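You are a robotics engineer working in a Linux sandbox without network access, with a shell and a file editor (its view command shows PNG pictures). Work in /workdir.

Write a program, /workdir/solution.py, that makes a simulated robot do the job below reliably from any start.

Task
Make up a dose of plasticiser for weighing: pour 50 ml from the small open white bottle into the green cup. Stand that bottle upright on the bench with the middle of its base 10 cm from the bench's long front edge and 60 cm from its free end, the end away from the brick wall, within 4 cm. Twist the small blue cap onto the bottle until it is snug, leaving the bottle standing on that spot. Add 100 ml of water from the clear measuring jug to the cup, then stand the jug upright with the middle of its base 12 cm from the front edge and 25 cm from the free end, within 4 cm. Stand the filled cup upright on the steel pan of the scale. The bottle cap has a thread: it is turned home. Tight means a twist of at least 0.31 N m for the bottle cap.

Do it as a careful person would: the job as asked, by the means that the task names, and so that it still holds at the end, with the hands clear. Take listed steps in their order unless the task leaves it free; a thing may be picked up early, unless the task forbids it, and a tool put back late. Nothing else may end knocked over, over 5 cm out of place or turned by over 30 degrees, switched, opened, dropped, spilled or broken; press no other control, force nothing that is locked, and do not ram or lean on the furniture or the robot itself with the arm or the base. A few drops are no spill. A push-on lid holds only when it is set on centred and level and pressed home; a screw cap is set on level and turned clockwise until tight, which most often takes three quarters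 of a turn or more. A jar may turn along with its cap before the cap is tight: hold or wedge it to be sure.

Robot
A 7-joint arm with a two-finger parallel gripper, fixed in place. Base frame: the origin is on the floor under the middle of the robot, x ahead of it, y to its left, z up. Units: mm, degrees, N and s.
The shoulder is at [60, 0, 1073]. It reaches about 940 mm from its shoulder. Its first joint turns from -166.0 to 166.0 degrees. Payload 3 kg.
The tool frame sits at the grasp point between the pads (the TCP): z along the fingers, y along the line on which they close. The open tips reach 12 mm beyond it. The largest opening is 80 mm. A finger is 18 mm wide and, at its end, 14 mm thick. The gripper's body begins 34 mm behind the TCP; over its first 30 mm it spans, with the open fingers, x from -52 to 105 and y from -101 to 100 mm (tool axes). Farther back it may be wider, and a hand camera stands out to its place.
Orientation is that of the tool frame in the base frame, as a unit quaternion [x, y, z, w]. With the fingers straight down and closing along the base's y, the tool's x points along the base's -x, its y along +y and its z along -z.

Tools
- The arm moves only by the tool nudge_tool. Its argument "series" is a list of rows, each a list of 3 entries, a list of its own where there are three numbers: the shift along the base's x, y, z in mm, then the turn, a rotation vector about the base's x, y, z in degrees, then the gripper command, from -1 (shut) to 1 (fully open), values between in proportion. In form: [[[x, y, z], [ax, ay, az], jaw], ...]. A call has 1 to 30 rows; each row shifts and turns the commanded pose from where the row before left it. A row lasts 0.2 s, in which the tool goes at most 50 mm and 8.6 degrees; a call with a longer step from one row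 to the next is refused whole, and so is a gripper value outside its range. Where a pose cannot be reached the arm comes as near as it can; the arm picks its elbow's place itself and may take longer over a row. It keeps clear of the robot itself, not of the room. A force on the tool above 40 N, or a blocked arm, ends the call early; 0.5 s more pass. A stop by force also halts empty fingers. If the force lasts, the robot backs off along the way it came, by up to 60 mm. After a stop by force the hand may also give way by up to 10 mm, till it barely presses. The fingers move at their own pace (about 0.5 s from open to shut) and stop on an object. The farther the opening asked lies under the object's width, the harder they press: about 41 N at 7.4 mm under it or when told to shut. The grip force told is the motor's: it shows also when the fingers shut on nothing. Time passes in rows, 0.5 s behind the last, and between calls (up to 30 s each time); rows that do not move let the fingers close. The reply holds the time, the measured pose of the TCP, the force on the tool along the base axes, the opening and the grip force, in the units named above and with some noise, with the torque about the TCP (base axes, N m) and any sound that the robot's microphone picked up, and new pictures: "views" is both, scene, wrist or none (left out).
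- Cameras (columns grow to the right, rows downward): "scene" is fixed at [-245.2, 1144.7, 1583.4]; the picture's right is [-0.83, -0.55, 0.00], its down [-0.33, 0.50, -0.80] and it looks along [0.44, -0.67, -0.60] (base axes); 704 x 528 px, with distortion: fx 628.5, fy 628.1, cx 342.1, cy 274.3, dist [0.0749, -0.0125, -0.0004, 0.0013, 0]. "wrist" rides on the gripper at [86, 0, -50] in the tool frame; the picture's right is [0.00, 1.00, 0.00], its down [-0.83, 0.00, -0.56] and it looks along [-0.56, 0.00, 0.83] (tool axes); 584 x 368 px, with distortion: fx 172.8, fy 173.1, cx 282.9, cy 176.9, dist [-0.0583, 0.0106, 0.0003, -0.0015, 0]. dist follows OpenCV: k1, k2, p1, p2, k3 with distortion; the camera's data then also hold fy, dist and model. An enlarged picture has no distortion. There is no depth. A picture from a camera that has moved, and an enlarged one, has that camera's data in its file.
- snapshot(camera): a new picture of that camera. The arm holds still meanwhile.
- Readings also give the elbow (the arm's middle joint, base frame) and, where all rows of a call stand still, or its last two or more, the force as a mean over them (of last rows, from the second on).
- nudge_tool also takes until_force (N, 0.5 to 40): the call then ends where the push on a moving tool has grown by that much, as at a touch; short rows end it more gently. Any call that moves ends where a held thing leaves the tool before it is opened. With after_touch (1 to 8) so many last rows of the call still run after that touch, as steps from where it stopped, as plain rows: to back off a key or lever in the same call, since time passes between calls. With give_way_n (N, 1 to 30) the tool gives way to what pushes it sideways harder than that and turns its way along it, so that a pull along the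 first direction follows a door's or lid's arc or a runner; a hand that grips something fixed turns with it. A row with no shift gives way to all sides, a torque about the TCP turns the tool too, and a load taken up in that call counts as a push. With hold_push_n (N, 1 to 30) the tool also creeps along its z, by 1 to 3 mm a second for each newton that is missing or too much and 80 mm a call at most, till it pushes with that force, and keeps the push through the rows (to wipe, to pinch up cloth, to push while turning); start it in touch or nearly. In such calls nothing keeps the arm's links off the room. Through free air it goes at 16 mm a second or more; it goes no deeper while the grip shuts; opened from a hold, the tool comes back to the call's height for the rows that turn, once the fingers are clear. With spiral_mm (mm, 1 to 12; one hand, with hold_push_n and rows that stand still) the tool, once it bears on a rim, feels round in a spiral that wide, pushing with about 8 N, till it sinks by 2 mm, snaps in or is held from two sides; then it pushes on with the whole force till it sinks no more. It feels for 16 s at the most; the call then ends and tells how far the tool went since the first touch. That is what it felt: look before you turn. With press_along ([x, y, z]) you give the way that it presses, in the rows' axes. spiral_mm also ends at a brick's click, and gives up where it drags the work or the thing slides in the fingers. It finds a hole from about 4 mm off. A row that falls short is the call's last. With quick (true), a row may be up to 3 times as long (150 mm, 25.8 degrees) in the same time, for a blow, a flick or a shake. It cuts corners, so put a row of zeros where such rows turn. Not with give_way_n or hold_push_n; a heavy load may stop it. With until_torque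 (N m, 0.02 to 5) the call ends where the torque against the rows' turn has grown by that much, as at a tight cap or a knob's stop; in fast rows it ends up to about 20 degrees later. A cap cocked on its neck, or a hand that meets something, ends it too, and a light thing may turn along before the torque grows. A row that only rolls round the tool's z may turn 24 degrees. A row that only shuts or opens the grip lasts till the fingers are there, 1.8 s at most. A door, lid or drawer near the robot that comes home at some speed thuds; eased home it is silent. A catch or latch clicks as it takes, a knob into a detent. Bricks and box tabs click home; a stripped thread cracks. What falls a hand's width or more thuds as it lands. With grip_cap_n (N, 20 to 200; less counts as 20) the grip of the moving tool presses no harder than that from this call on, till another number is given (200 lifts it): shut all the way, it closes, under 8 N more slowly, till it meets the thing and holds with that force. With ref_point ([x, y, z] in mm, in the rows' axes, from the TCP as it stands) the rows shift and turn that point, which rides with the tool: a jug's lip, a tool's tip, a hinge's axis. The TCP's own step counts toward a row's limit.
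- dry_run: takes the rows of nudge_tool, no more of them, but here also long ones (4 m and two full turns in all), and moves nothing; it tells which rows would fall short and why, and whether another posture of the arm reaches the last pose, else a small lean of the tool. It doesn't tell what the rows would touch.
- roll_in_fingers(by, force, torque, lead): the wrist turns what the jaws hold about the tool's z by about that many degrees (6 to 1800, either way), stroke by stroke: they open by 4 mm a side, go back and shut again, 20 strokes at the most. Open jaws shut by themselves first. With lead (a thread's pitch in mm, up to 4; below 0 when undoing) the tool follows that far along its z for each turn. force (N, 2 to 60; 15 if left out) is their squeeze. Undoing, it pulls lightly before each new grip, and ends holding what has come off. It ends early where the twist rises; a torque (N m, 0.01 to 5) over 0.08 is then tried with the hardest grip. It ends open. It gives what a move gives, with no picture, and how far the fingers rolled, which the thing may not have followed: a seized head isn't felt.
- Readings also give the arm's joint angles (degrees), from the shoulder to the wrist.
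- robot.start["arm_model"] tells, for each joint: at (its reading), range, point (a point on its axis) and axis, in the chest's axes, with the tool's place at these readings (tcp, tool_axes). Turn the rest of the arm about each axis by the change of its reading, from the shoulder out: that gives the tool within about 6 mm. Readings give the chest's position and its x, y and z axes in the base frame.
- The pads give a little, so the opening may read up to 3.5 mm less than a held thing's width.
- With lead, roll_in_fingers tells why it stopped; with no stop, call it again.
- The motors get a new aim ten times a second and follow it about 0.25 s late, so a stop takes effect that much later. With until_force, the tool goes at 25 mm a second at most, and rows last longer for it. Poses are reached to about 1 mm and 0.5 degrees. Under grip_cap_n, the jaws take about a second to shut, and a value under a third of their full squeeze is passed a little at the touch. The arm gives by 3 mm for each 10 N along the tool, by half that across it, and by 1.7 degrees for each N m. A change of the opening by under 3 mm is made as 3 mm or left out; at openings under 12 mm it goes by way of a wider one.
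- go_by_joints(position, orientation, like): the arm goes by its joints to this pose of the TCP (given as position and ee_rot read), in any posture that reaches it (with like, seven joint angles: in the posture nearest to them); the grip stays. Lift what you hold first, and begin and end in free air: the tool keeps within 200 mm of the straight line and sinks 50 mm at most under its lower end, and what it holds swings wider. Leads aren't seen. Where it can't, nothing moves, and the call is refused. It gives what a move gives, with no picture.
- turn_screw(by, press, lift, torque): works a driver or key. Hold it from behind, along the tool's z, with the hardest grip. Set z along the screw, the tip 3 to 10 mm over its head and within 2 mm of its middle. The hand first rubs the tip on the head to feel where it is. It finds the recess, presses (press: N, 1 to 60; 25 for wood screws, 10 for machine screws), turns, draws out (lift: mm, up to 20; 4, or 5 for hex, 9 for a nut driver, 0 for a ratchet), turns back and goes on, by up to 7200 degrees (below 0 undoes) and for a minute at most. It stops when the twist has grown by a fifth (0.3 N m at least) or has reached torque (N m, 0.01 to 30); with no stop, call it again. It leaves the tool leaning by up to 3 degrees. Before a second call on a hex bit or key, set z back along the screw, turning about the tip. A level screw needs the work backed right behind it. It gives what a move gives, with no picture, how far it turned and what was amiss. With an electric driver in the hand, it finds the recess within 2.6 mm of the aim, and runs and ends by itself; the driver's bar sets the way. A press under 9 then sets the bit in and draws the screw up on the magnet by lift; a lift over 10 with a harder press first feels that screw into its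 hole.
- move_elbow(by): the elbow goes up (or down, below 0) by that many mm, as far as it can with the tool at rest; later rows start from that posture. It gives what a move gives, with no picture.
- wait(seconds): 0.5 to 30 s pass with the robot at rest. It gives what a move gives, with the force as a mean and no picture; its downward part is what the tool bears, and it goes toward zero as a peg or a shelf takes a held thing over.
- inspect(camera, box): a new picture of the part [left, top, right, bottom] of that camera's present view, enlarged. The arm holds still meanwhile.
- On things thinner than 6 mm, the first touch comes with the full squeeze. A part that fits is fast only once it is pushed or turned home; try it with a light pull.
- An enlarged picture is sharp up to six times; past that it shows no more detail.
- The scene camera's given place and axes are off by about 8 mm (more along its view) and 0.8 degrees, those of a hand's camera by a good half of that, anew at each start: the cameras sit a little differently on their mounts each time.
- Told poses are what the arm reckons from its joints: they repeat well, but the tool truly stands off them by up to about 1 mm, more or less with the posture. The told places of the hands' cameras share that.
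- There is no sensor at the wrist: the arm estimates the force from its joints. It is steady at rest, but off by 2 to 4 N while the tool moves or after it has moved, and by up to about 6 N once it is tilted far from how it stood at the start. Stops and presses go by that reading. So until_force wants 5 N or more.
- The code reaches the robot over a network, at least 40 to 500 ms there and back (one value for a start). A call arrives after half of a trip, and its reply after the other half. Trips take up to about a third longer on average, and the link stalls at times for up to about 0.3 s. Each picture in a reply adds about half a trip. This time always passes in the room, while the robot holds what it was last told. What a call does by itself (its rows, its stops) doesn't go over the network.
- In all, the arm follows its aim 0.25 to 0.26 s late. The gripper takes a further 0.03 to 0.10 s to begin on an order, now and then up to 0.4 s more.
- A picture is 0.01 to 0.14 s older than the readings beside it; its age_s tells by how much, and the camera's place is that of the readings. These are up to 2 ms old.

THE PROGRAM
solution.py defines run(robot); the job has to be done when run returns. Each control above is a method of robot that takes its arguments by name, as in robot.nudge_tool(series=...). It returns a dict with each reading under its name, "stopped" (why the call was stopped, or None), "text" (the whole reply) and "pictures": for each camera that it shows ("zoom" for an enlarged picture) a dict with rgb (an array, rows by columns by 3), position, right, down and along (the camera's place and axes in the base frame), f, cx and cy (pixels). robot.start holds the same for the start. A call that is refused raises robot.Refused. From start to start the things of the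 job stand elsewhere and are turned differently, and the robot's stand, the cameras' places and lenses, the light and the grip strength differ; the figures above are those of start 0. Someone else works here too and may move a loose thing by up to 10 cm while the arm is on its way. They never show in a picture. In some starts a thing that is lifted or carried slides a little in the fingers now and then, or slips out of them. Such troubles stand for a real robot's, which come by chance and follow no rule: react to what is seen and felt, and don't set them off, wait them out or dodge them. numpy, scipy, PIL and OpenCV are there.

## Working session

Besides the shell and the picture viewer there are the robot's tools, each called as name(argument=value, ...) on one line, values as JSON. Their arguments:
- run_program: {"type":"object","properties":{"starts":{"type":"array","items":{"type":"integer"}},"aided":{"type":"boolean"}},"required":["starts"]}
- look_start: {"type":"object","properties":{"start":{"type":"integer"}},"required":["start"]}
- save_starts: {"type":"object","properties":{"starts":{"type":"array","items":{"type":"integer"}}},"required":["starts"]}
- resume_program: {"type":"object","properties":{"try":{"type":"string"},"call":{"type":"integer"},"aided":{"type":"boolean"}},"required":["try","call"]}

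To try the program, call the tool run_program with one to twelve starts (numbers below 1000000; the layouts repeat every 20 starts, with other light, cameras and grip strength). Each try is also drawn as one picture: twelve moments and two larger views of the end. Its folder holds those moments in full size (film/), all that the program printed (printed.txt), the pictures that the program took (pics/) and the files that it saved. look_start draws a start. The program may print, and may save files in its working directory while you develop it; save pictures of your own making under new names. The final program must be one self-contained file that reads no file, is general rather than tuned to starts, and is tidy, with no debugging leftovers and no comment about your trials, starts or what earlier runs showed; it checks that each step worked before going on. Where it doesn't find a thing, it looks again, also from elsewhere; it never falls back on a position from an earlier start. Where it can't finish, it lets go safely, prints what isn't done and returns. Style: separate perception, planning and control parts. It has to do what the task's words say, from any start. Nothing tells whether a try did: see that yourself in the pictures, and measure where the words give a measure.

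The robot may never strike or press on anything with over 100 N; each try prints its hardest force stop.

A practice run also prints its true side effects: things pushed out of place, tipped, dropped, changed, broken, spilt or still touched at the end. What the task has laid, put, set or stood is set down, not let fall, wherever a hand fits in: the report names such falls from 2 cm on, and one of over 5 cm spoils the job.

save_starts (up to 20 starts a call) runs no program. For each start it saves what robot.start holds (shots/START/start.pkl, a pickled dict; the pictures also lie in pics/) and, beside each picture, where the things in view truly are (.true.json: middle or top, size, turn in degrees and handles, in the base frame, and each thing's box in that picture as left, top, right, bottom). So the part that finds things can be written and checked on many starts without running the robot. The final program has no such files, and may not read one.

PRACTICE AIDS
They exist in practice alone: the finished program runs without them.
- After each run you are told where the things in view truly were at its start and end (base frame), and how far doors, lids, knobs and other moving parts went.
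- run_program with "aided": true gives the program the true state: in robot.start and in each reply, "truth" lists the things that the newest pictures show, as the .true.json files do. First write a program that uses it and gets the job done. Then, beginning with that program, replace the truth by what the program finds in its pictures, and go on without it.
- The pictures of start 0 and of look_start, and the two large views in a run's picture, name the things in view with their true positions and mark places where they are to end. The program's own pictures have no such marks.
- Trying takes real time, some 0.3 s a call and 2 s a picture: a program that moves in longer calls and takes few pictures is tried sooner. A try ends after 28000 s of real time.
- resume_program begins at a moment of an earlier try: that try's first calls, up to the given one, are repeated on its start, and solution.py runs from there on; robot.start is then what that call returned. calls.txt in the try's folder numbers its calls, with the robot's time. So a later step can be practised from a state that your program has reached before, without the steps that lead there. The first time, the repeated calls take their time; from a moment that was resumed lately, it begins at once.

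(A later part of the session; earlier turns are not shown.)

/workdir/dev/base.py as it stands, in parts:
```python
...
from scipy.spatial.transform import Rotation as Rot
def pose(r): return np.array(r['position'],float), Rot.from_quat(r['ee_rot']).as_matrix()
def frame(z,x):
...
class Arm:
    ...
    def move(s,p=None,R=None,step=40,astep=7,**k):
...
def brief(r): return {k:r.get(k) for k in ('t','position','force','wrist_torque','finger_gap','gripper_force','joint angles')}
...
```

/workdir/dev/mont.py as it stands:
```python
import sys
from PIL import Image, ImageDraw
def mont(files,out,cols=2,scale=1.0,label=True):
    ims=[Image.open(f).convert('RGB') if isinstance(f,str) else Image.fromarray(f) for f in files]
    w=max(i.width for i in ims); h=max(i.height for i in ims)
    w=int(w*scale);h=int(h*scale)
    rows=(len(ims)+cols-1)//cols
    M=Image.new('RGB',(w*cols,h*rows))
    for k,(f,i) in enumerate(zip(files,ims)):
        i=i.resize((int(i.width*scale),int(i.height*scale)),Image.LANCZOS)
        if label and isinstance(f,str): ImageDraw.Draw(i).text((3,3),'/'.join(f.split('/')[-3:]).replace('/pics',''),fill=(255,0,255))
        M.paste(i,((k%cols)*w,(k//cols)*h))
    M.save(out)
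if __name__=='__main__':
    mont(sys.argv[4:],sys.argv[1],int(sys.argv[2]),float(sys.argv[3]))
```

View /tmp/m.png

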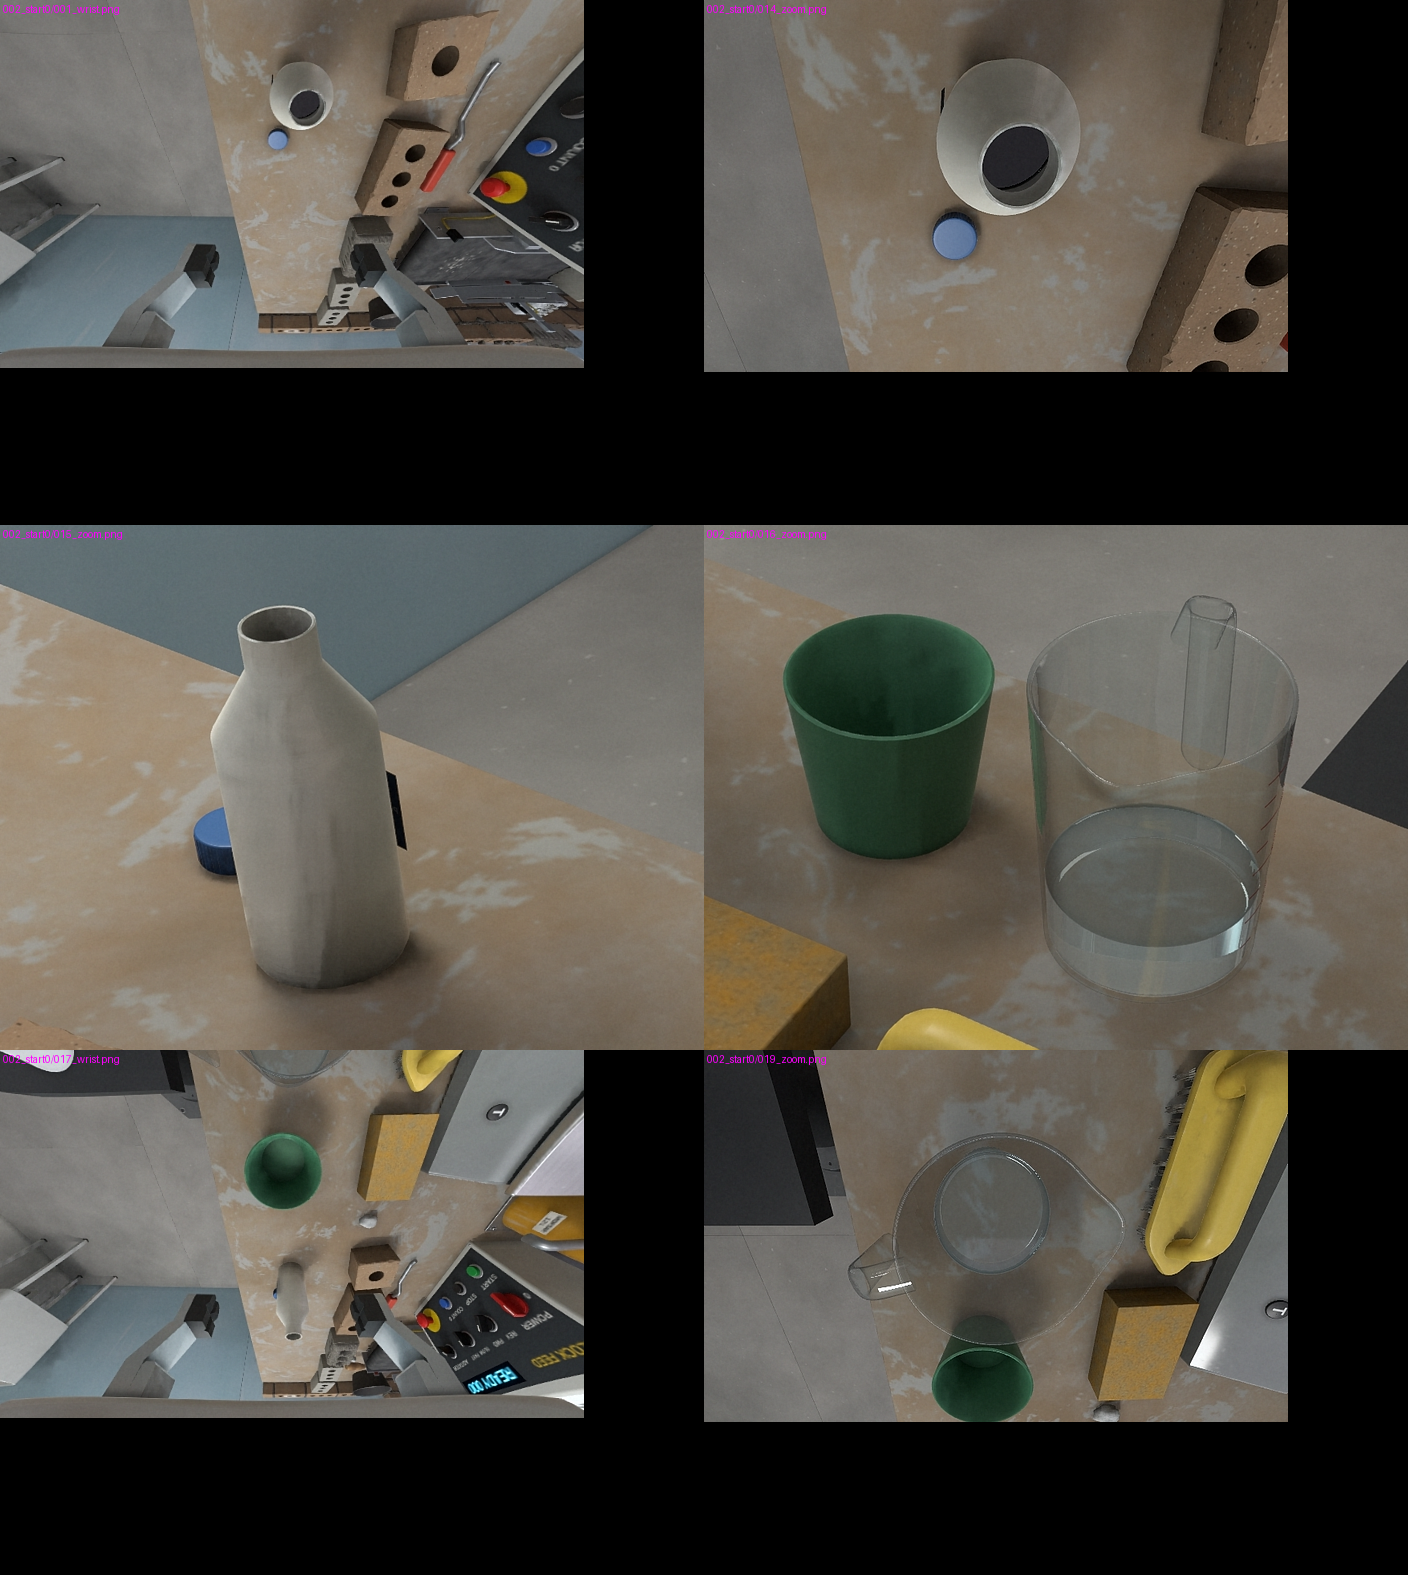

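```bash
cd /workdir; cat > dev/geo.py <<'EOF'
import numpy as np, cv2, json, pickle
from PIL import Image
from scipy.spatial.transform import Rotation as Rot
class Cam:
    def __init__(s,d):
        s.pos=np.array(d['position'],float)
        M=np.array([d['right'],d['down'],d['along']],float); u,_,vt=np.linalg.svd(M); s.R=u@vt
        s.K=np.array([[d['f'],0,d['cx']],[0,d.get('fy',d['f']),d['cy']],[0,0,1.]]); s.dist=np.array(d.get('dist',np.zeros(5)),float)
        s.rgb=d.get('rgb')
    def proj(s,P):
        P=np.asarray(P,float); c=(P-s.pos)@s.R.T
        x=c[...,0]/c[...,2]; y=c[...,1]/c[...,2]; r2=x*x+y*y; k1,k2,p1,p2,k3=s.dist
        g=1+k1*r2+k2*r2*r2+k3*r2**3
        xd=x*g+2*p1*x*y+p2*(r2+2*x*x); yd=y*g+p1*(r2+2*y*y)+2*p2*x*y
        return np.stack([s.K[0,0]*xd+s.K[0,2],s.K[1,1]*yd+s.K[1,2]],-1)
    def ray(s,uv):
        uv=np.asarray(uv,float); sh=uv.shape[:-1]
        n=cv2.undistortPoints(uv.reshape(-1,1,2),s.K,s.dist).reshape(-1,2)
        return (np.c_[n,np.ones(len(n))]@s.R).reshape(sh+(3,))
    def plane(s,uv,z):
        d=s.ray(uv); return s.pos+d*((z-s.pos[2])/d[...,2])[...,None]
def load(f):
    d=json.load(open(f.replace('.png','.json'))); d['rgb']=np.array(Image.open(f).convert('RGB')); return Cam(d)
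def truth(s):
    seen={}
    for c in ('scene','wrist'):
        for t in json.load(open(f'/workdir/shots/{s}/pics/000_{c}.true.json'))['things']: seen[t['name']]=t
    return seen
EOF
python3 -c "
import sys; sys.path.insert(0,'dev')
from geo import *
for s,uv in {0:(600,376),1:(624,436),2:(243,172),4:(40,400),7:(141,284),8:(160,260),9:(590,398),10:(158,312),11:(476,165),12:(535,262),13:(137,297),14:(557,293),15:(297,167),17:(634,355),19:(195,208)}.items():
    print(s,load(f'shots/{s}/pics/000_scene.png').plane(uv,745).round())
for s in range(20):
    d=pickle.load(open(f'shots/{s}/start.pkl','rb')); w=d['pictures']['wrist']; R=Rot.from_quat(d['ee_rot']).as_matrix()
    T=truth(s); b=T['front of the bench']; a=np.radians(b['yaw']); U=np.array([[np.cos(a),np.sin(a)],[-np.sin(a),np.cos(a)]]); o=np.array(b['top'][:2])-U.T@[900,130]
    f=lambda p:(U@(np.array(p[:2])-o)).round().astype(int)
    print(s,((w['position']-d['position'])@R).round(1),(w['along']@R).round(2),(w['right']@R).round(2),w['f'],w['cx'],w['cy'],w['rgb'].shape[:2],d['pictures']['scene']['rgb'].shape[:2],'robot',f([60,0]),'bottle',f(T['plasticiser bottle']['centre']),'cup',f(T['mixing cup']['centre']),'jug',f(T['measuring jug']['centre']),(T['measuring jug']['yaw']-b['yaw']+180)%360-180,'pan',f(T['bench scale pan']['top']))
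"

```

```text
0 [-181.  203.  745.]
1 [-180.  193.  745.]
2 [-153.  159.  745.]
4 [-166.  187.  745.]
7 [-151.  165.  745.]
8 [-152.  158.  745.]
9 [-156.  146.  745.]
10 [-166.  190.  745.]
11 [-176.  185.  745.]
12 [-150.  180.  745.]
13 [-178.  143.  745.]
14 [-147.  177.  745.]
15 [-137.  149.  745.]
17 [-169.  143.  745.]
19 [-145.  154.  745.]
0 [ 86.9   0.4 -49.6] [-0.56  0.    0.83] [-0.  1. -0.] 172.8 282.9 176.9 (368, 584) (528, 704) robot [ 260 -310] bottle [761 150] cup [480 130] jug [328 124] -76.0 pan [340 570]
1 [ 86.   -0.7 -49.7] [-0.56 -0.    0.83] [-0.  1.  0.] 172.8 282.9 176.9 (368, 584) (528, 704) robot [ 210 -260] bottle [744 145] cup [457 162] jug [239 180] -15.0 pan [340 582]
2 [ 85.7  -0.9 -49.9] [-0.56  0.    0.83] [0. 1. 0.] 172.8 282.9 176.9 (368, 584) (528, 704) robot [ 260 -260] bottle [763 126] cup [475 215] jug [283 181] -43.0 pan [340 594]
3 [ 85.9   0.5 -50.1] [-0.56 -0.    0.83] [-0.  1. -0.] 172.8 282.9 176.9 (368, 584) (528, 704) robot [ 210 -310] bottle [750 140] cup [480 140] jug [335 140] 0.0 pan [340 580]
4 [ 86.9   0.4 -49.7] [-0.56  0.    0.83] [0. 1. 0.] 172.8 282.9 176.9 (368, 584) (528, 704) robot [ 200 -150] bottle [734 155] cup [480 118] jug [343 124] 98.0 pan [340 558]
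5 [ 86.5  -0.4 -50.2] [-0.56 -0.    0.83] [-0.  1.  0.] 172.8 282.9 176.9 (368, 584) (528, 704) robot [ 260 -310] bottle [747 130] cup [480 116] jug [344 128] -96.0 pan [340 556]
6 [ 85.2  -0.5 -49.4] [-0.56 -0.    0.83] [-0.  1.  0.] 172.8 282.9 176.9 (368, 584) (528, 704) robot [ 310 -210] bottle [734 119] cup [480 130] jug [335 130] 0.0 pan [340 570]
7 [ 86.3   0.7 -49.7] [-0.56 -0.    0.83] [0. 1. 0.] 172.8 282.9 176.9 (368, 584) (528, 704) robot [ 210 -310] bottle [771 148] cup [480 130] jug [335 130] 0.0 pan [340 570]
8 [ 85.8  -0.6 -49.8] [-0.56  0.    0.83] [ 0.  1. -0.] 172.8 282.9 176.9 (368, 584) (528, 704) robot [ 260 -310] bottle [738 110] cup [480 130] jug [335 130] 0.0 pan [340 570]
9 [ 85.5  -0.4 -49.8] [-0.56  0.    0.83] [ 0.  1. -0.] 172.8 282.9 176.9 (368, 584) (528, 704) robot [ 310 -260] bottle [761 113] cup [480 140] jug [335 140] 0.0 pan [340 580]
10 [ 86.2  -0.7 -49.7] [-0.56  0.    0.83] [ 0.  1. -0.] 172.8 282.9 176.9 (368, 584) (528, 704) robot [ 210 -210] bottle [734 115] cup [480 113] jug [309 150] 169.0 pan [340 553]
11 [ 86.6  -0.4 -49.7] [-0.56 -0.    0.83] [-0.  1.  0.] 172.8 282.9 176.9 (368, 584) (528, 704) robot [ 293 -168] bottle [751 111] cup [500 139] jug [308 108] -138.0 pan [341 551]
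12 [ 85.5   0.4 -49.7] [-0.56 -0.    0.83] [0. 1. 0.] 172.8 282.9 176.9 (368, 584) (528, 704) robot [ 210 -260] bottle [742 143] cup [480 154] jug [223 171] -116.0 pan [340 594]
13 [ 86.9   0.6 -50. ] [-0.56 -0.    0.83] [-0.  1. -0.] 172.8 282.9 176.9 (368, 584) (528, 704) robot [ 260 -310] bottle [768 145] cup [480 130] jug [338 158] -84.0 pan [340 570]
14 [ 85.9  -0.6 -50. ] [-0.56 -0.    0.83] [-0.  1.  0.] 172.8 282.9 176.9 (368, 584) (528, 704) robot [ 260 -310] bottle [739 126] cup [472  90] jug [302 140] -107.0 pan [340 570]
15 [ 87.    0.4 -50. ] [-0.56 -0.    0.83] [-0.  1. -0.] 172.8 282.9 176.9 (368, 584) (528, 704) robot [ 592 -268] bottle [749 109] cup [471  64] jug [281  74] 150.0 pan [340 550]
16 [ 87.2   0.2 -49.6] [-0.56 -0.    0.83] [0. 1. 0.] 172.8 282.9 176.9 (368, 584) (528, 704) robot [ 260 -260] bottle [733 121] cup [480 153] jug [285 176] -80.0 pan [340 593]
17 [ 86.2   0.8 -49.9] [-0.56 -0.    0.83] [-0.  1.  0.] 172.8 282.9 176.9 (368, 584) (528, 704) robot [ 260 -310] bottle [735 151] cup [480 130] jug [337  93] -77.0 pan [340 570]
18 [ 87.    0.7 -49.6] [-0.56  0.    0.83] [ 0.  1. -0.] 172.8 282.9 176.9 (368, 584) (528, 704) robot [ 260 -260] bottle [736 143] cup [480 130] jug [344  93] 87.0 pan [340 570]
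19 [ 86.    0.8 -49.7] [-0.56 -0.    0.83] [0. 1. 0.] 172.8 282.9 176.9 (368, 584) (528, 704) robot [ 210 -210] bottle [750 114] cup [477 129] jug [305  95] 83.0 pan [340 554]
```

```bash
cd /workdir; cat > dev/kin.py <<'EOF'
import numpy as np
from scipy.spatial.transform import Rotation as Rot
DH=[(0,333,0),(0,0,-90),(0,316,90),(82.5,0,90),(-82.5,384,-90),(0,0,90),(88,0,90)]
SIGN=np.array([1,1,1,-1,1,-1,1.]); ZERO=np.radians([0,0,0,0,0,180,45.])
LIM=np.radians([[-164,164],[-99,99],[-164,164],[6,174],[-164,164],[-33,179],[-209,119]])
BASE=np.array([60,0,740.])
def fk(q):
    q=np.atleast_2d(q)*SIGN+ZERO; n=len(q)
    T=np.tile(np.eye(4),(n,1,1)); T[:,:3,3]=BASE; out=[]
    for i,(a,d,al) in enumerate(DH):
        ca,sa=np.cos(np.radians(al)),np.sin(np.radians(al)); c,s=np.cos(q[:,i]),np.sin(q[:,i])
        A=np.zeros((n,4,4)); A[:,0,0]=c;A[:,0,1]=-s;A[:,0,3]=a
        A[:,1,0]=s*ca;A[:,1,1]=c*ca;A[:,1,2]=-sa;A[:,1,3]=-sa*d
        A[:,2,0]=s*sa;A[:,2,1]=c*sa;A[:,2,2]=ca;A[:,2,3]=ca*d;A[:,3,3]=1
        T=T@A; out.append(T)
    A=np.eye(4); A[:3,:3]=Rot.from_euler('z',135,degrees=True).as_matrix(); A[2,3]=207
    out.append(T@A); return np.stack(out,1)
def jac(F):
    z=F[:,:7,:3,2]*SIGN[:,None]; r=F[:,7:,:3,3]-F[:,:7,:3,3]
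    return np.concatenate([np.cross(z,r)/1000,z],2).transpose(0,2,1)
EOF
cat >> dev/base.py <<'EOF'
class Log:
    def __init__(s,robot):
        s._r=robot; s.start=robot.start; s.Refused=robot.Refused; s.log=[('start',{},s._strip(robot.start))]
    def _strip(s,r):
        d={k:v for k,v in r.items() if k!='pictures'}
        d['cams']={c:{k:v for k,v in p.items() if k!='rgb'} for c,p in r.get('pictures',{}).items()}
        return d
    def __getattr__(s,n):
        f=getattr(s._r,n)
        def g(**k):
            r=f(**k); s.log.append((n,k,s._strip(r))); return r
        return g
    def save(s): pickle.dump(s.log,open('log.pkl','wb'))
CAM=np.array([86,0,-50.]); TILT=np.degrees(np.arctan2(.5634,.8262))
def view(cam,target,az):
    """tool pose with the camera at cam looking at target; az: heading (deg) of the picture's down"""
    al=np.array(target,float)-cam; al/=np.linalg.norm(al)
    d=np.array([np.cos(np.radians(az)),np.sin(np.radians(az)),0]); 
    if abs(al[2])<0.85: d=np.array([0,0,1.])*np.sign(d@al)+d*0
    d=d-al*(al@d); d/=np.linalg.norm(d)
    s_,c_=.5634,.8262
    z=c_*al-s_*d; x=-s_*al-c_*d
    R=np.column_stack([x,np.cross(z,x),z]); return np.array(cam)-R@CAM,R
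EOF
python3 -c "
import sys; sys.path.insert(0,'dev')
from kin import *; import pickle
for s in (0,2,7,10):
    d=pickle.load(open(f'shots/{s}/start.pkl','rb'))
    F=fk(np.radians(d['joint angles']))[0]; print(F[7,:3,3].round(1),d['position'],Rot.from_matrix(F[7,:3,:3]).as_quat().round(3),F[3,:3,3].round(1),d['elbow'])
"
cat > solution.py <<'EOF'
import sys,os
sys.path.insert(0,'/workdir/dev')
from base import *
def run(robot):
    robot=Log(robot)
    try: go(robot)
    finally: robot.save()
def go(robot):
    a=Arm(robot)
    def look(cam,tg,az,zoom=None):
        p,R=view(np.array(cam,float),tg,az)
        r=a.move(p,R); print(len(robot.log),brief(r),np.round(p-a.p,1))
        robot.snapshot(camera='wrist')
        if zoom: robot.inspect(camera='wrist',box=[283-292/zoom,177-184/zoom,283+292/zoom,177+184/zoom])
    print(robot.dry_run(series=[[[0,0,0],[90,0,0],1]]))
    print(robot.dry_run(series=[[[900,0,0],[90,0,0],1]]))
    look([420,430,1200],[420,430,850],0,2)
    look([420,430,1200],[420,430,850],90,2)
    look([420,430,1200],[420,430,850],180,2)
    look([280,440,1150],[280,440,850],180,3)
    look([128,434,1200],[128,434,850],180,2.2)
    look([128,434,1200],[128,434,850],90,2.2)
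    look([128,434,1200],[128,434,850],0,2.2)
    look([300,480,1200],[128,434,930],0,2)
    look([330,480,1120],[128,434,930],0,2)
    look([420,430,1200],[420,430,850],0)
    look([400,450,1200],[560,460,930],0,2)
    look([330,450,1100],[560,460,930],0,2)
    look([561,460,1150],[561,460,850],0,3)
    look([650,430,1100],[650,430,850],0,4)
    look([500,430,1250],[500,430,850],45)
    look([140,600,1250],[140,750,850],90)
EOF
```

```text
[ 411.1  257.5 1220.5] [411.3, 257.2, 1220.9] [-0.001  1.    -0.     0.   ] [  22.1  -22.8 1396.6] [22.1, -23.0, 1396.9]
[  66.3  479.9 1270. ] [66.8, 480.1, 1270.2] [-0.001  1.    -0.002 -0.001] [  23.2   10.1 1397.4] [23.0, 9.9, 1396.8]
[ -23.4  482.6 1182.6] [-24.1, 482.3, 1182.8] [-0.     1.     0.001 -0.   ] [ -25.4    1.6 1388.2] [-26.2, 1.0, 1387.8]
[  37.3  509.  1187.2] [36.8, 508.8, 1186.9] [ 0.     1.    -0.    -0.001] [   8.3   29.3 1394.1] [7.9, 28.9, 1394.0]
```

```bash
cd /workdir; python3 - <<'EOF'
s=open('solution.py').read()
s=s.replace("""    look([128,434,1200],[128,434,850],90,2.2)
    look([128,434,1200],[128,434,850],0,2.2)
    look([300,480,1200],[128,434,930],0,2)
    look([330,480,1120],[128,434,930],0,2)
    look([420,430,1200],[420,430,850],0)
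    look([400,450,1200],[560,460,930],0,2)
    look([330,450,1100],[560,460,930],0,2)
""","""    look([300,480,1200],[128,434,930],180,2)
    look([360,490,1030],[128,434,930],180,2)
    look([300,480,1200],[128,434,930],180)
    look([128,434,1200],[128,434,850],90,2.2)
    look([128,434,1200],[128,434,850],0,2.2)
    look([420,430,1200],[420,430,850],0)
    look([400,450,1200],[560,460,930],0,2)
    look([340,450,1030],[560,460,930],0,2)
    look([400,450,1200],[560,460,930],0)
""")
open('solution.py','w').write(s)
EOF
python3 -c "
import sys; sys.path.insert(0,'dev')
from base import *
for c,t,az in [([360,490,1030],[128,434,930],180),([340,450,1030],[560,460,930],0),([561,460,1150],[561,460,850],0),([650,430,1100],[650,430,850],0),([140,600,1250],[140,750,850],90)]:
    p,R=view(np.array(c,float),t,az); print(p.round(),R[:,2].round(2))
"
```

```text
[ 263.  467. 1035.] [-0.53 -0.13 -0.84]
[ 439.  455. 1032.] [ 0.52  0.02 -0.85]
[ 604.  460. 1060.] [-0.56  0.   -0.83]
[ 693.  430. 1010.] [-0.56  0.   -0.83]
[ 140.  672. 1181.] [-0.   -0.24 -0.97]
```

run_program(starts=[0], aided=true)

```text
start 0: the program ran to its end; ended at 44 s after 51 calls; force stops 0; side effects: none; picture: runs/003_start0/film.png
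truly, at the start (base frame, mm): plasticiser bottle middle [561.0, 460.0, 932.0], turned -5.0 degrees; mixing cup middle [280.0, 440.0, 893.0], turned 0.0 degrees; front of the bench top [700.0, 440.0, 850.0], turned 0.0 degrees; measuring jug middle [128.0, 434.0, 922.0], turned -76.0 degrees; bench scale pan top [140.0, 880.0, 955.0], turned 0.0 degrees
truly, at the end (base frame, mm): plasticiser bottle middle [561.0, 460.0, 932.0], turned -5.0 degrees; mixing cup middle [280.0, 440.0, 893.0], turned 0.0 degrees; front of the bench top [700.0, 440.0, 850.0], turned 0.0 degrees; measuring jug middle [128.0, 434.0, 922.0], turned -76.0 degrees; bench scale pan top [140.0, 880.0, 955.0], turned 0.0 degrees; bench scale tare button middle [200.0, 716.0, 914.0], slid to -0.0 (shut 0.0, open 2.0); scrubbing brush middle [97.0, 620.0, 892.0], turned 2.0 degrees; bench scale middle [140.0, 860.0, 1060.0], turned 0.0 degrees; masonry sponge middle [270.0, 620.0, 873.0]; mortar pump middle [365.0, 985.0, 1054.0], slid to -0.0 (shut 0.0, open 35.0); wire brush middle [-115.0, 735.0, 870.0], turned 93.0 degrees; mortar dropping middle [400.0, 620.0, 861.0], turned 100.0 degrees
truly, parts that move: bench scale tare button slides from 0 (shut) to 2 (open) mm: -0 at the start, -0 to -0 on the way, -0 at the end; power isolator turns from -90 (shut) to 0 (open) degrees: 0 at the start, 0 to 0 on the way, 0 at the end; belt direction switch turns from -40 (shut) to 40 (open) degrees: 40 at the start, 40 to 40 on the way, 40 at the end; belt speed dial turns from -60 (shut) to 60 (open) degrees: 0 at the start, 0 to 0 on the way, 0 at the end; mortar pump slides from 0 (shut) to 35 (open) mm: -0 at the start, -0 to -0 on the way, -0 at the end
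[-0.19, -0.16, -0.13], 'finger_gap': 80.1, 'gripper_force': 0.1, 'joint angles': [59.9, -14.2, 10.3, 122.6, 1.9, 70.7, -125.4]} [-0.5  0.1  0.4]
27 {'t': 23.7, 'position': [128.1, 477.3, 1110.0], 'force': [-0.8, 0.1, 0.4], 'wrist_torque': [0.13, -0.01, 0.01], 'finger_gap': 80.1, 'gripper_force': 0.0, 'joint angles': [60.9, 10.4, 24.5, 98.4, -6.3, 106.2, -3.2]} [-0.1 -0.4  0.2]
30 {'t': 27.1, 'position': [171.5, 434.1, 1109.8], 'force': [-1.4, 0.9, 0.7], 'wrist_torque': [-0.15, -0.08, 0.06], 'finger_gap': 80.1, 'gripper_force': 0.0, 'joint angles': [52.3, -10.5, 9.9, 125.5, 31.9, 83.9, 53.0]} [-0.6 -0.1  0.4]
33 {'t': 29.6, 'position': [462.4, 430.2, 1110.8], 'force': [-1.7, 1.4, -0.7], 'wrist_torque': [0.02, -0.2, 0.01], 'finger_gap': 80.1, 'gripper_force': 0.0, 'joint angles': [38.3, 23.8, 0.9, 79.6, 21.1, 103.6, 38.7]} [ 0.5 -0.2 -0.6]
35 {'t': 31.3, 'position': [483.1, 451.9, 1144.9], 'force': [0.2, 1.1, -0.3], 'wrist_torque': [-0.19, -0.07, -0.03], 'finger_gap': 80.1, 'gripper_force': 0.0, 'joint angles': [45.3, 11.2, 0.4, 92.9, 4.1, 77.0, 44.8]} [-0.5  0.1 -0.2]
38 {'t': 33.4, 'position': [439.1, 455.0, 1032.3], 'force': [-0.5, 0.7, 1.6], 'wrist_torque': [-0.1, 0.14, -0.05], 'finger_gap': 80.1, 'gripper_force': 0.0, 'joint angles': [52.1, 3.3, 1.7, 126.3, -42.2, 37.3, 82.6]} [ 0.3 -0.5 -0.4]
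41 {'t': 35.5, 'position': [482.0, 452.0, 1143.8], 'force': [-0.7, 2.8, -0.7], 'wrist_torque': [-0.3, -0.22, -0.07], 'finger_gap': 80.1, 'gripper_force': 0.1, 'joint angles': [44.4, 11.1, 1.5, 93.2, 3.7, 76.8, 44.6]} [0.6 0.  0.9]
43 {'t': 37.6, 'position': [579.4, 457.8, 1077.0], 'force': [-0.8, 2.5, 0.0], 'wrist_torque': [-0.24, -0.15, 0.25], 'finger_gap': 80.1, 'gripper_force': 0.0, 'joint angles': [34.6, 57.6, 3.1, 27.2, 16.0, 117.1, 41.5]} [ 24.5   2.2 -16.8]
46 {'t': 38.6, 'position': [579.5, 456.6, 1076.0], 'force': [-0.9, 2.7, 0.9], 'wrist_torque': [-0.21, -0.12, 0.17], 'finger_gap': 80.1, 'gripper_force': 0.0, 'joint angles': [34.6, 57.6, 3.1, 27.3, 15.9, 117.2, 41.3]} [113.4 -26.6 -65.8]
49 {'t': 39.7, 'position': [577.3, 456.7, 1078.0], 'force': [-0.7, 1.9, -0.1], 'wrist_torque': [-0.11, 0.02, 0.06], 'finger_gap': 80.1, 'gripper_force': 0.0, 'joint angles': [34.7, 57.5, 3.3, 27.1, 15.5, 117.7, 40.6]} [-47.    3.6  82.2]
51 {'t': 43.6, 'position': [140.9, 671.3, 1180.7], 'force': [-0.7, 3.5, -0.1], 'wrist_torque': [-0.3, -0.01, 0.12], 'finger_gap': 80.1, 'gripper_force': 0.1, 'joint angles': [77.9, 46.2, 16.5, 31.3, -13.0, 116.9, -3.6]} [-0.9  0.4  0.3]
```

```bash
cd /workdir; head -c 1800 runs/003_start0/printed.txt; echo; ls runs/003_start0/pics | grep png | tr '\n' ' '; python3 -c "
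import pickle
L=pickle.load(open('runs/003_start0/log.pkl','rb'))
for i in (42,45): print(L[i][2]['text'])
"; P=runs/003_start0/pics; python3 dev/mont.py /tmp/m.png 3 1 $(ls $P/*zoom.png | head -12)
```

```text
{'stopped': None, 'text': 'every row is in reach', 'every row is in reach': '', 'truth': [{'name': 'plasticiser bottle', 'centre': [561.0, 460.0, 932.0], 'size': [70.0, 70.0, 165.0], 'yaw': -5.0, 'tilt': 0, 'foot_top_z': [850.0, 1015.0]}, {'name': 'mixing cup', 'centre': [280.0, 440.0, 893.0], 'size': [104.0, 101.0, 85.0], 'yaw': 0.0, 'tilt': 0, 'foot_top_z': [850.0, 935.0]}, {'name': 'front of the bench', 'top': [700.0, 440.0, 850.0], 'size': [1680.0, 220.0], 'yaw': 0.0}, {'name': 'measuring jug', 'centre': [128.0, 434.0, 922.0], 'size': [173.0, 120.0, 145.0], 'yaw': -76.0, 'tilt': 0, 'foot_top_z': [850.0, 995.0], 'handles': [[148.0, 356.0, 930.0]]}, {'name': 'bench scale pan', 'top': [140.0, 880.0, 955.0], 'size': [296.0, 220.0], 'yaw': 0.0}], 'pictures': {}}
{'stopped': None, 'text': 'would fall short: row 1 (row 1: the arm is stretched; short by 520.0 mm and 52.0 degrees; no clear posture reaches the last pose from here)', 'would fall short': 'row 1 (row 1: the arm is stretched; short by 520.0 mm and 52.0 degrees; no clear posture reaches the last pose from here)', 'truth': [{'name': 'plasticiser bottle', 'centre': [561.0, 460.0, 932.0], 'size': [70.0, 70.0, 165.0], 'yaw': -5.0, 'tilt': 0, 'foot_top_z': [850.0, 1015.0]}, {'name': 'mixing cup', 'centre': [280.0, 440.0, 893.0], 'size': [104.0, 101.0, 85.0], 'yaw': 0.0, 'tilt': 0, 'foot_top_z': [850.0, 935.0]}, {'name': 'front of the bench', 'top': [700.0, 440.0, 850.0], 'size': [1680.0, 220.0], 'yaw': 0.0}, {'name': 'measuring jug', 'centre': [128.0, 434.0, 922.0], 'size': [173.0, 120.0, 145.0], 'yaw': -76.0, 'tilt':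 0, 'foot_top_z': [850.0, 995.0], 'handles': [[148.0, 356.0, 930.0]]}, {'name': 'bench scale pan', 'top': [140.0, 880.0, 955.0], 'size': [296.0, 220.0], 'yaw': 0.0}], 'pictures': {}}
4 {'t': 2.1, 'position
000_scene.png 000_wrist.png 004_wrist.png 005_zoom.png 008_wrist.png 009_zoom.png 011_wrist.png 012_zoom.png 015_wrist.png 016_zoom.png 018_wrist.png 019_zoom.png 022_wrist.png 023_zoom.png 025_wrist.png 026_zoom.png 028_wrist.png 031_wrist.png 032_zoom.png 034_wrist.png 035_zoom.png 038_wrist.png 040_wrist.png 041_zoom.png 043_wrist.png 044_zoom.png 047_wrist.png 049_wrist.png 050_zoom.png 052_wrist.png 053_zoom.png 055_wrist.png 058_wrist.png t: 37.6
position: [579.4, 457.8, 1077.0]
ee_rot: [0.001, 0.97, 0.004, -0.243]
force: [-0.8, 2.5, 0.0]
wrist_torque: [-0.24, -0.15, 0.25]
finger_gap: 80.1
gripper_force: 0.0
joint angles: [34.6, 57.6, 3.1, 27.2, 16.0, 117.1, 41.5]
elbow: [313.0, 180.1, 1172.9]
out of reach, approached as far as the arm can: row 5 (row 5: the arm is stretched; short by 30.0 mm and 6.0 degrees)
joints allow a turn about the tool's z of: [80.0, -250.0]
chest position: [0.2, 0.2, 1072.7]
chest axes: [[1.0, -0.0001, -0.0001], [0.0001, 1.0, -0.0001], [0.0001, 0.0001, 1.0]]
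t: 38.6
position: [579.5, 456.6, 1076.0]
ee_rot: [0.001, 0.97, 0.003, -0.244]
force: [-0.9, 2.7, 0.9]
wrist_torque: [-0.21, -0.12, 0.17]
finger_gap: 80.1
gripper_force: 0.0
joint angles: [34.6, 57.6, 3.1, 27.3, 15.9, 117.2, 41.3]
elbow: [314.1, 179.9, 1173.0]
out of reach, approached as far as the arm can: row 1 (row 1: the arm is stretched; short by 33.0 mm and 2.0 degrees)
joints allow a turn about the tool's z of: [80.0, -260.0]
chest position: [0.1, 0.1, 1072.7]
chest axes: [[1.0, 0.0, 0.0], [0.0, 1.0, 0.0], [0.0, 0.0, 1.0]]
```

View /tmp/m.png

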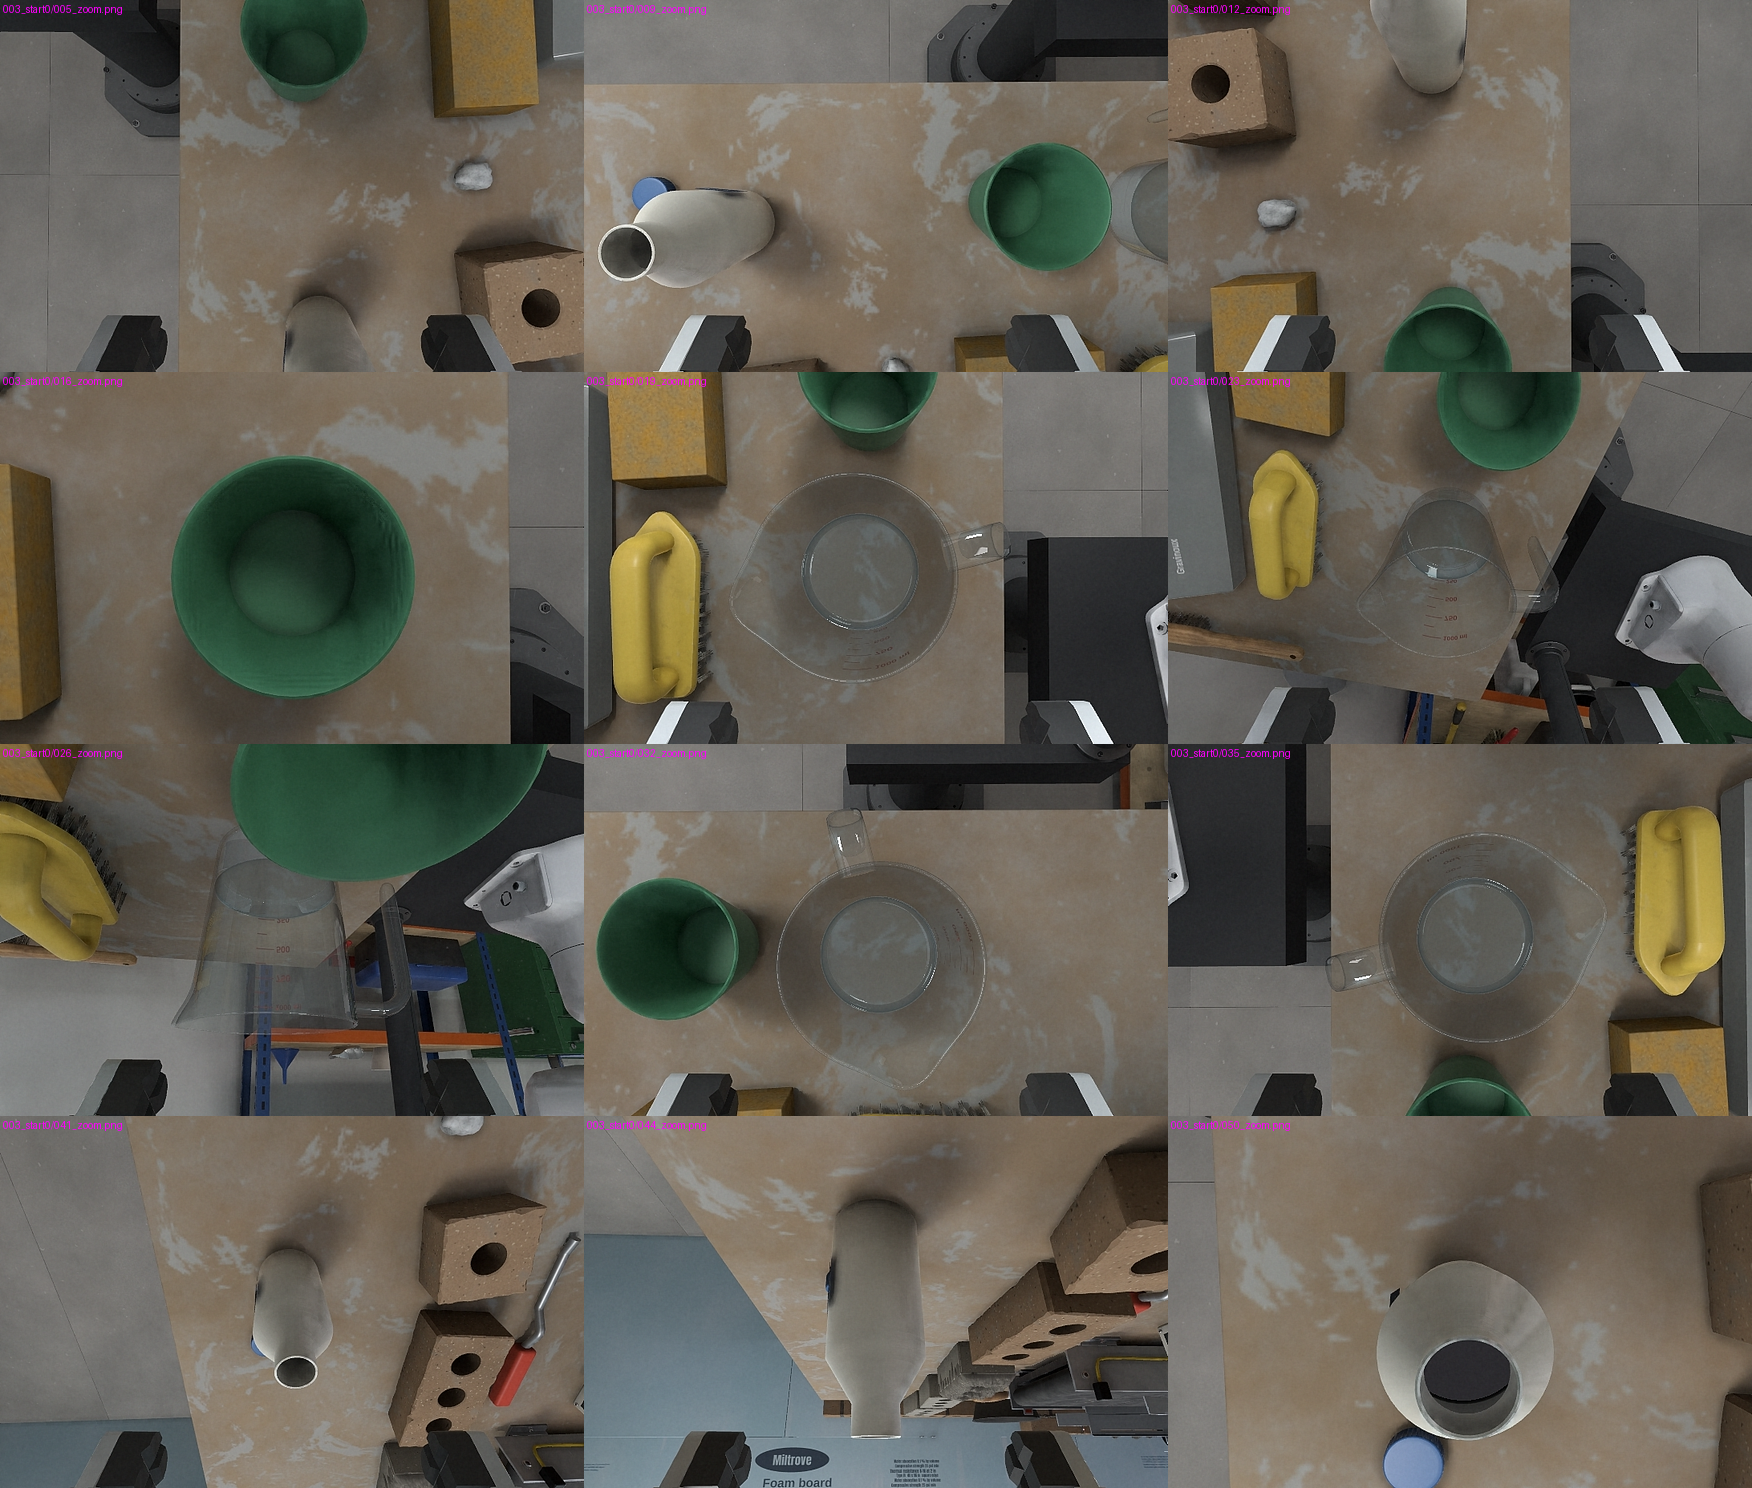

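```bash
cd /workdir; cat > dev/cal.py <<'EOF'
import sys; sys.path.insert(0,'/workdir/dev')
from geo import *
from scipy.optimize import least_squares
import copy, itertools
def fix(c,m):
    c=copy.copy(c); c.pos=c.pos+m[:3]@c.R; c.R=Rot.from_rotvec(m[3:6]/300).as_matrix().T@c.R; return c
def ortho(c,x0,y0,w,h,z=850,res=1.0):
    X,Y=np.meshgrid(x0+np.arange(int(w/res))*res,y0+np.arange(int(h/res))*res)
    P=np.dstack([X,Y,np.full_like(X,z)]); uv=c.proj(P).astype(np.float32)
    cc=(P-c.pos)@c.R.T; ok=(cc[...,2]>1)&(np.hypot(cc[...,0],cc[...,1])<2.2*cc[...,2]); uv[~ok]=-10
    return cv2.remap(c.rgb,uv[...,0],uv[...,1],cv2.INTER_CUBIC)
def matches(a,b,x0,y0,w,h):
    A,B=[cv2.GaussianBlur(ortho(c,x0,y0,w,h).astype(np.float32),(0,0),1.0) for c in (a,b)]
    okA=A.sum(2)>0; okB=B.sum(2)>0
    A,B=[np.log(I[...,2]+8) for I in (A,B)]
    A,B=[I-cv2.GaussianBlur(I,(0,0),8) for I in (A,B)]
    m=cv2.erode((okA&okB).astype(np.uint8),np.ones((65,65),np.uint8),borderValue=0)
    out=[]
    for y in range(32,h-32,14):
      for x in range(32,w-32,14):
        if not m[y,x]: continue
        T=A[y-14:y+15,x-14:x+15]
        S=cv2.matchTemplate(B[y-32:y+33,x-32:x+33],T,cv2.TM_CCOEFF_NORMED); _,v,_,(i,j)=cv2.minMaxLoc(S)
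        if v<0.8 or not(0<i<36 and 0<j<36): continue
        H=np.array([[S[j,i-1]+S[j,i+1]-2*v,(S[j+1,i+1]+S[j-1,i-1]-S[j+1,i-1]-S[j-1,i+1])/4],[0,S[j-1,i]+S[j+1,i]-2*v]]);H[1,0]=H[0,1]
        if np.linalg.eigvalsh(H).max()>-0.02: continue
        d=-np.linalg.solve(H,[(S[j,i+1]-S[j,i-1])/2,(S[j+1,i]-S[j-1,i])/2])
        out.append(np.r_[a.proj([x0+x,y0+y,850]),b.proj([x0+x+i-18+d[0],y0+y+j-18+d[1],850])])
    return np.array(out).reshape(-1,4)
def calib(cs,region=(-150,310,900,330),free_z=True):
    M=[(a,b,matches(a,b,*region)) for a,b in itertools.combinations(cs,2)]; M=[m for m in M if len(m[2])>3]
    def res(m):
        z=850+(m[6] if free_z else 0)
        return np.concatenate([(fix(a,m).plane(u[:,:2],z)-fix(b,m).plane(u[:,2:],z))[:,:2].ravel() for a,b,u in M]+[m/20])
    m=least_squares(res,np.zeros(7),loss='soft_l1',f_scale=1).x
    m=least_squares(res,m,loss='cauchy',f_scale=0.5).x
    r=res(m); print('n',len(r)//2,'med',np.median(abs(r)).round(2),m.round(2)); return m
if __name__=='__main__':
    P='/workdir/runs/003_start0/pics/'
    L=lambda l:[load(P+f+'.png') for f in l]
    calib(L(['005_zoom','009_zoom','012_zoom']))
    calib(L(['004_wrist','008_wrist','011_wrist']))
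    calib(L(['019_zoom','032_zoom','035_zoom']))
    m=calib(L(['005_zoom','009_zoom','012_zoom','016_zoom','019_zoom','023_zoom','032_zoom','035_zoom','041_zoom','044_zoom','050_zoom']))
    np.save('/workdir/dev/m0.npy',m)
    calib(L(['004_wrist','008_wrist','011_wrist','015_wrist','018_wrist','022_wrist','031_wrist','034_wrist','040_wrist','058_wrist']))
EOF
time python3 dev/cal.py
```

```text
n 914 med 0.1 [  -3.37   -1.98  -90.33    2.09   -1.56 -303.62  190.85]
n 1029 med 0.18 [-3.0000e-01  4.7000e-01  9.6650e+01  6.6500e+00 -7.0000e-02 -4.5994e+02
  2.1618e+02]
n 647 med 0.23 [  -1.72   -2.96   -2.38    1.37   -1.02 -155.71  172.59]
n 3343 med 0.24 [-1.3  -6.45 -0.78  1.45  0.36  0.36 -0.06]
n 6883 med 0.31 [-0.57 -5.87 -0.15  1.7   0.09  0.34 -0.45]
real	0m20.222s
user	0m20.408s
sys	0m2.738s
```

```bash
cd /workdir; cat > /tmp/g.py <<'EOF'
import sys; sys.path.insert(0,'/workdir/dev')
from cal import *
from mont import mont
m=np.load('/workdir/dev/m0.npy'); P='/workdir/runs/003_start0/pics/'
L=lambda f:fix(load(P+f+'.png'),m)
def rect(c,o,e1,e2,r1,r2,s=4,gain=1.0):
    a,b=np.meshgrid(np.arange(r1[0],r1[1],1/s),np.arange(r2[1],r2[0],-1/s))
    uv=c.proj(np.array(o)+a[...,None]*np.array(e1)+b[...,None]*np.array(e2)).astype(np.float32)
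    I=cv2.remap(c.rgb,uv[...,0],uv[...,1],cv2.INTER_CUBIC).astype(np.float32)
    I=np.clip((I-cv2.GaussianBlur(I,(0,0),25))*gain+cv2.GaussianBlur(I,(0,0),25)*1.3,0,255).astype(np.uint8)
    for x in range(r1[0],r1[1],10):
        for y in range(r2[0],r2[1],10): cv2.circle(I,(int((x-r1[0])*s),int((r2[1]-y)*s)),1 if (x%50 or y%50) else 3,(255,0,255),-1)
    return I
a=np.radians(-76); e=np.array([np.cos(a),np.sin(a),0]); n=np.array([-e[1],e[0],0])
ims=[rect(L('026_zoom'),[128,434,850],e,[0,0,1],(-90,110),(-10,160),gain=4),
rect(L('032_zoom'),[128,434,995],e,n,(-90,110),(-80,90),gain=4),
rect(L('044_zoom'),[561,460,850],[0,1,0],[0,0,1],(-100,100),(0,170),gain=1.5),
rect(L('016_zoom'),[280,440,935],[1,0,0],[0,1,0],(-100,100),(-80,90),gain=2)]
mont(ims,'/tmp/m.png',2)
EOF
python3 /tmp/g.py
```

```text
(no output)
```

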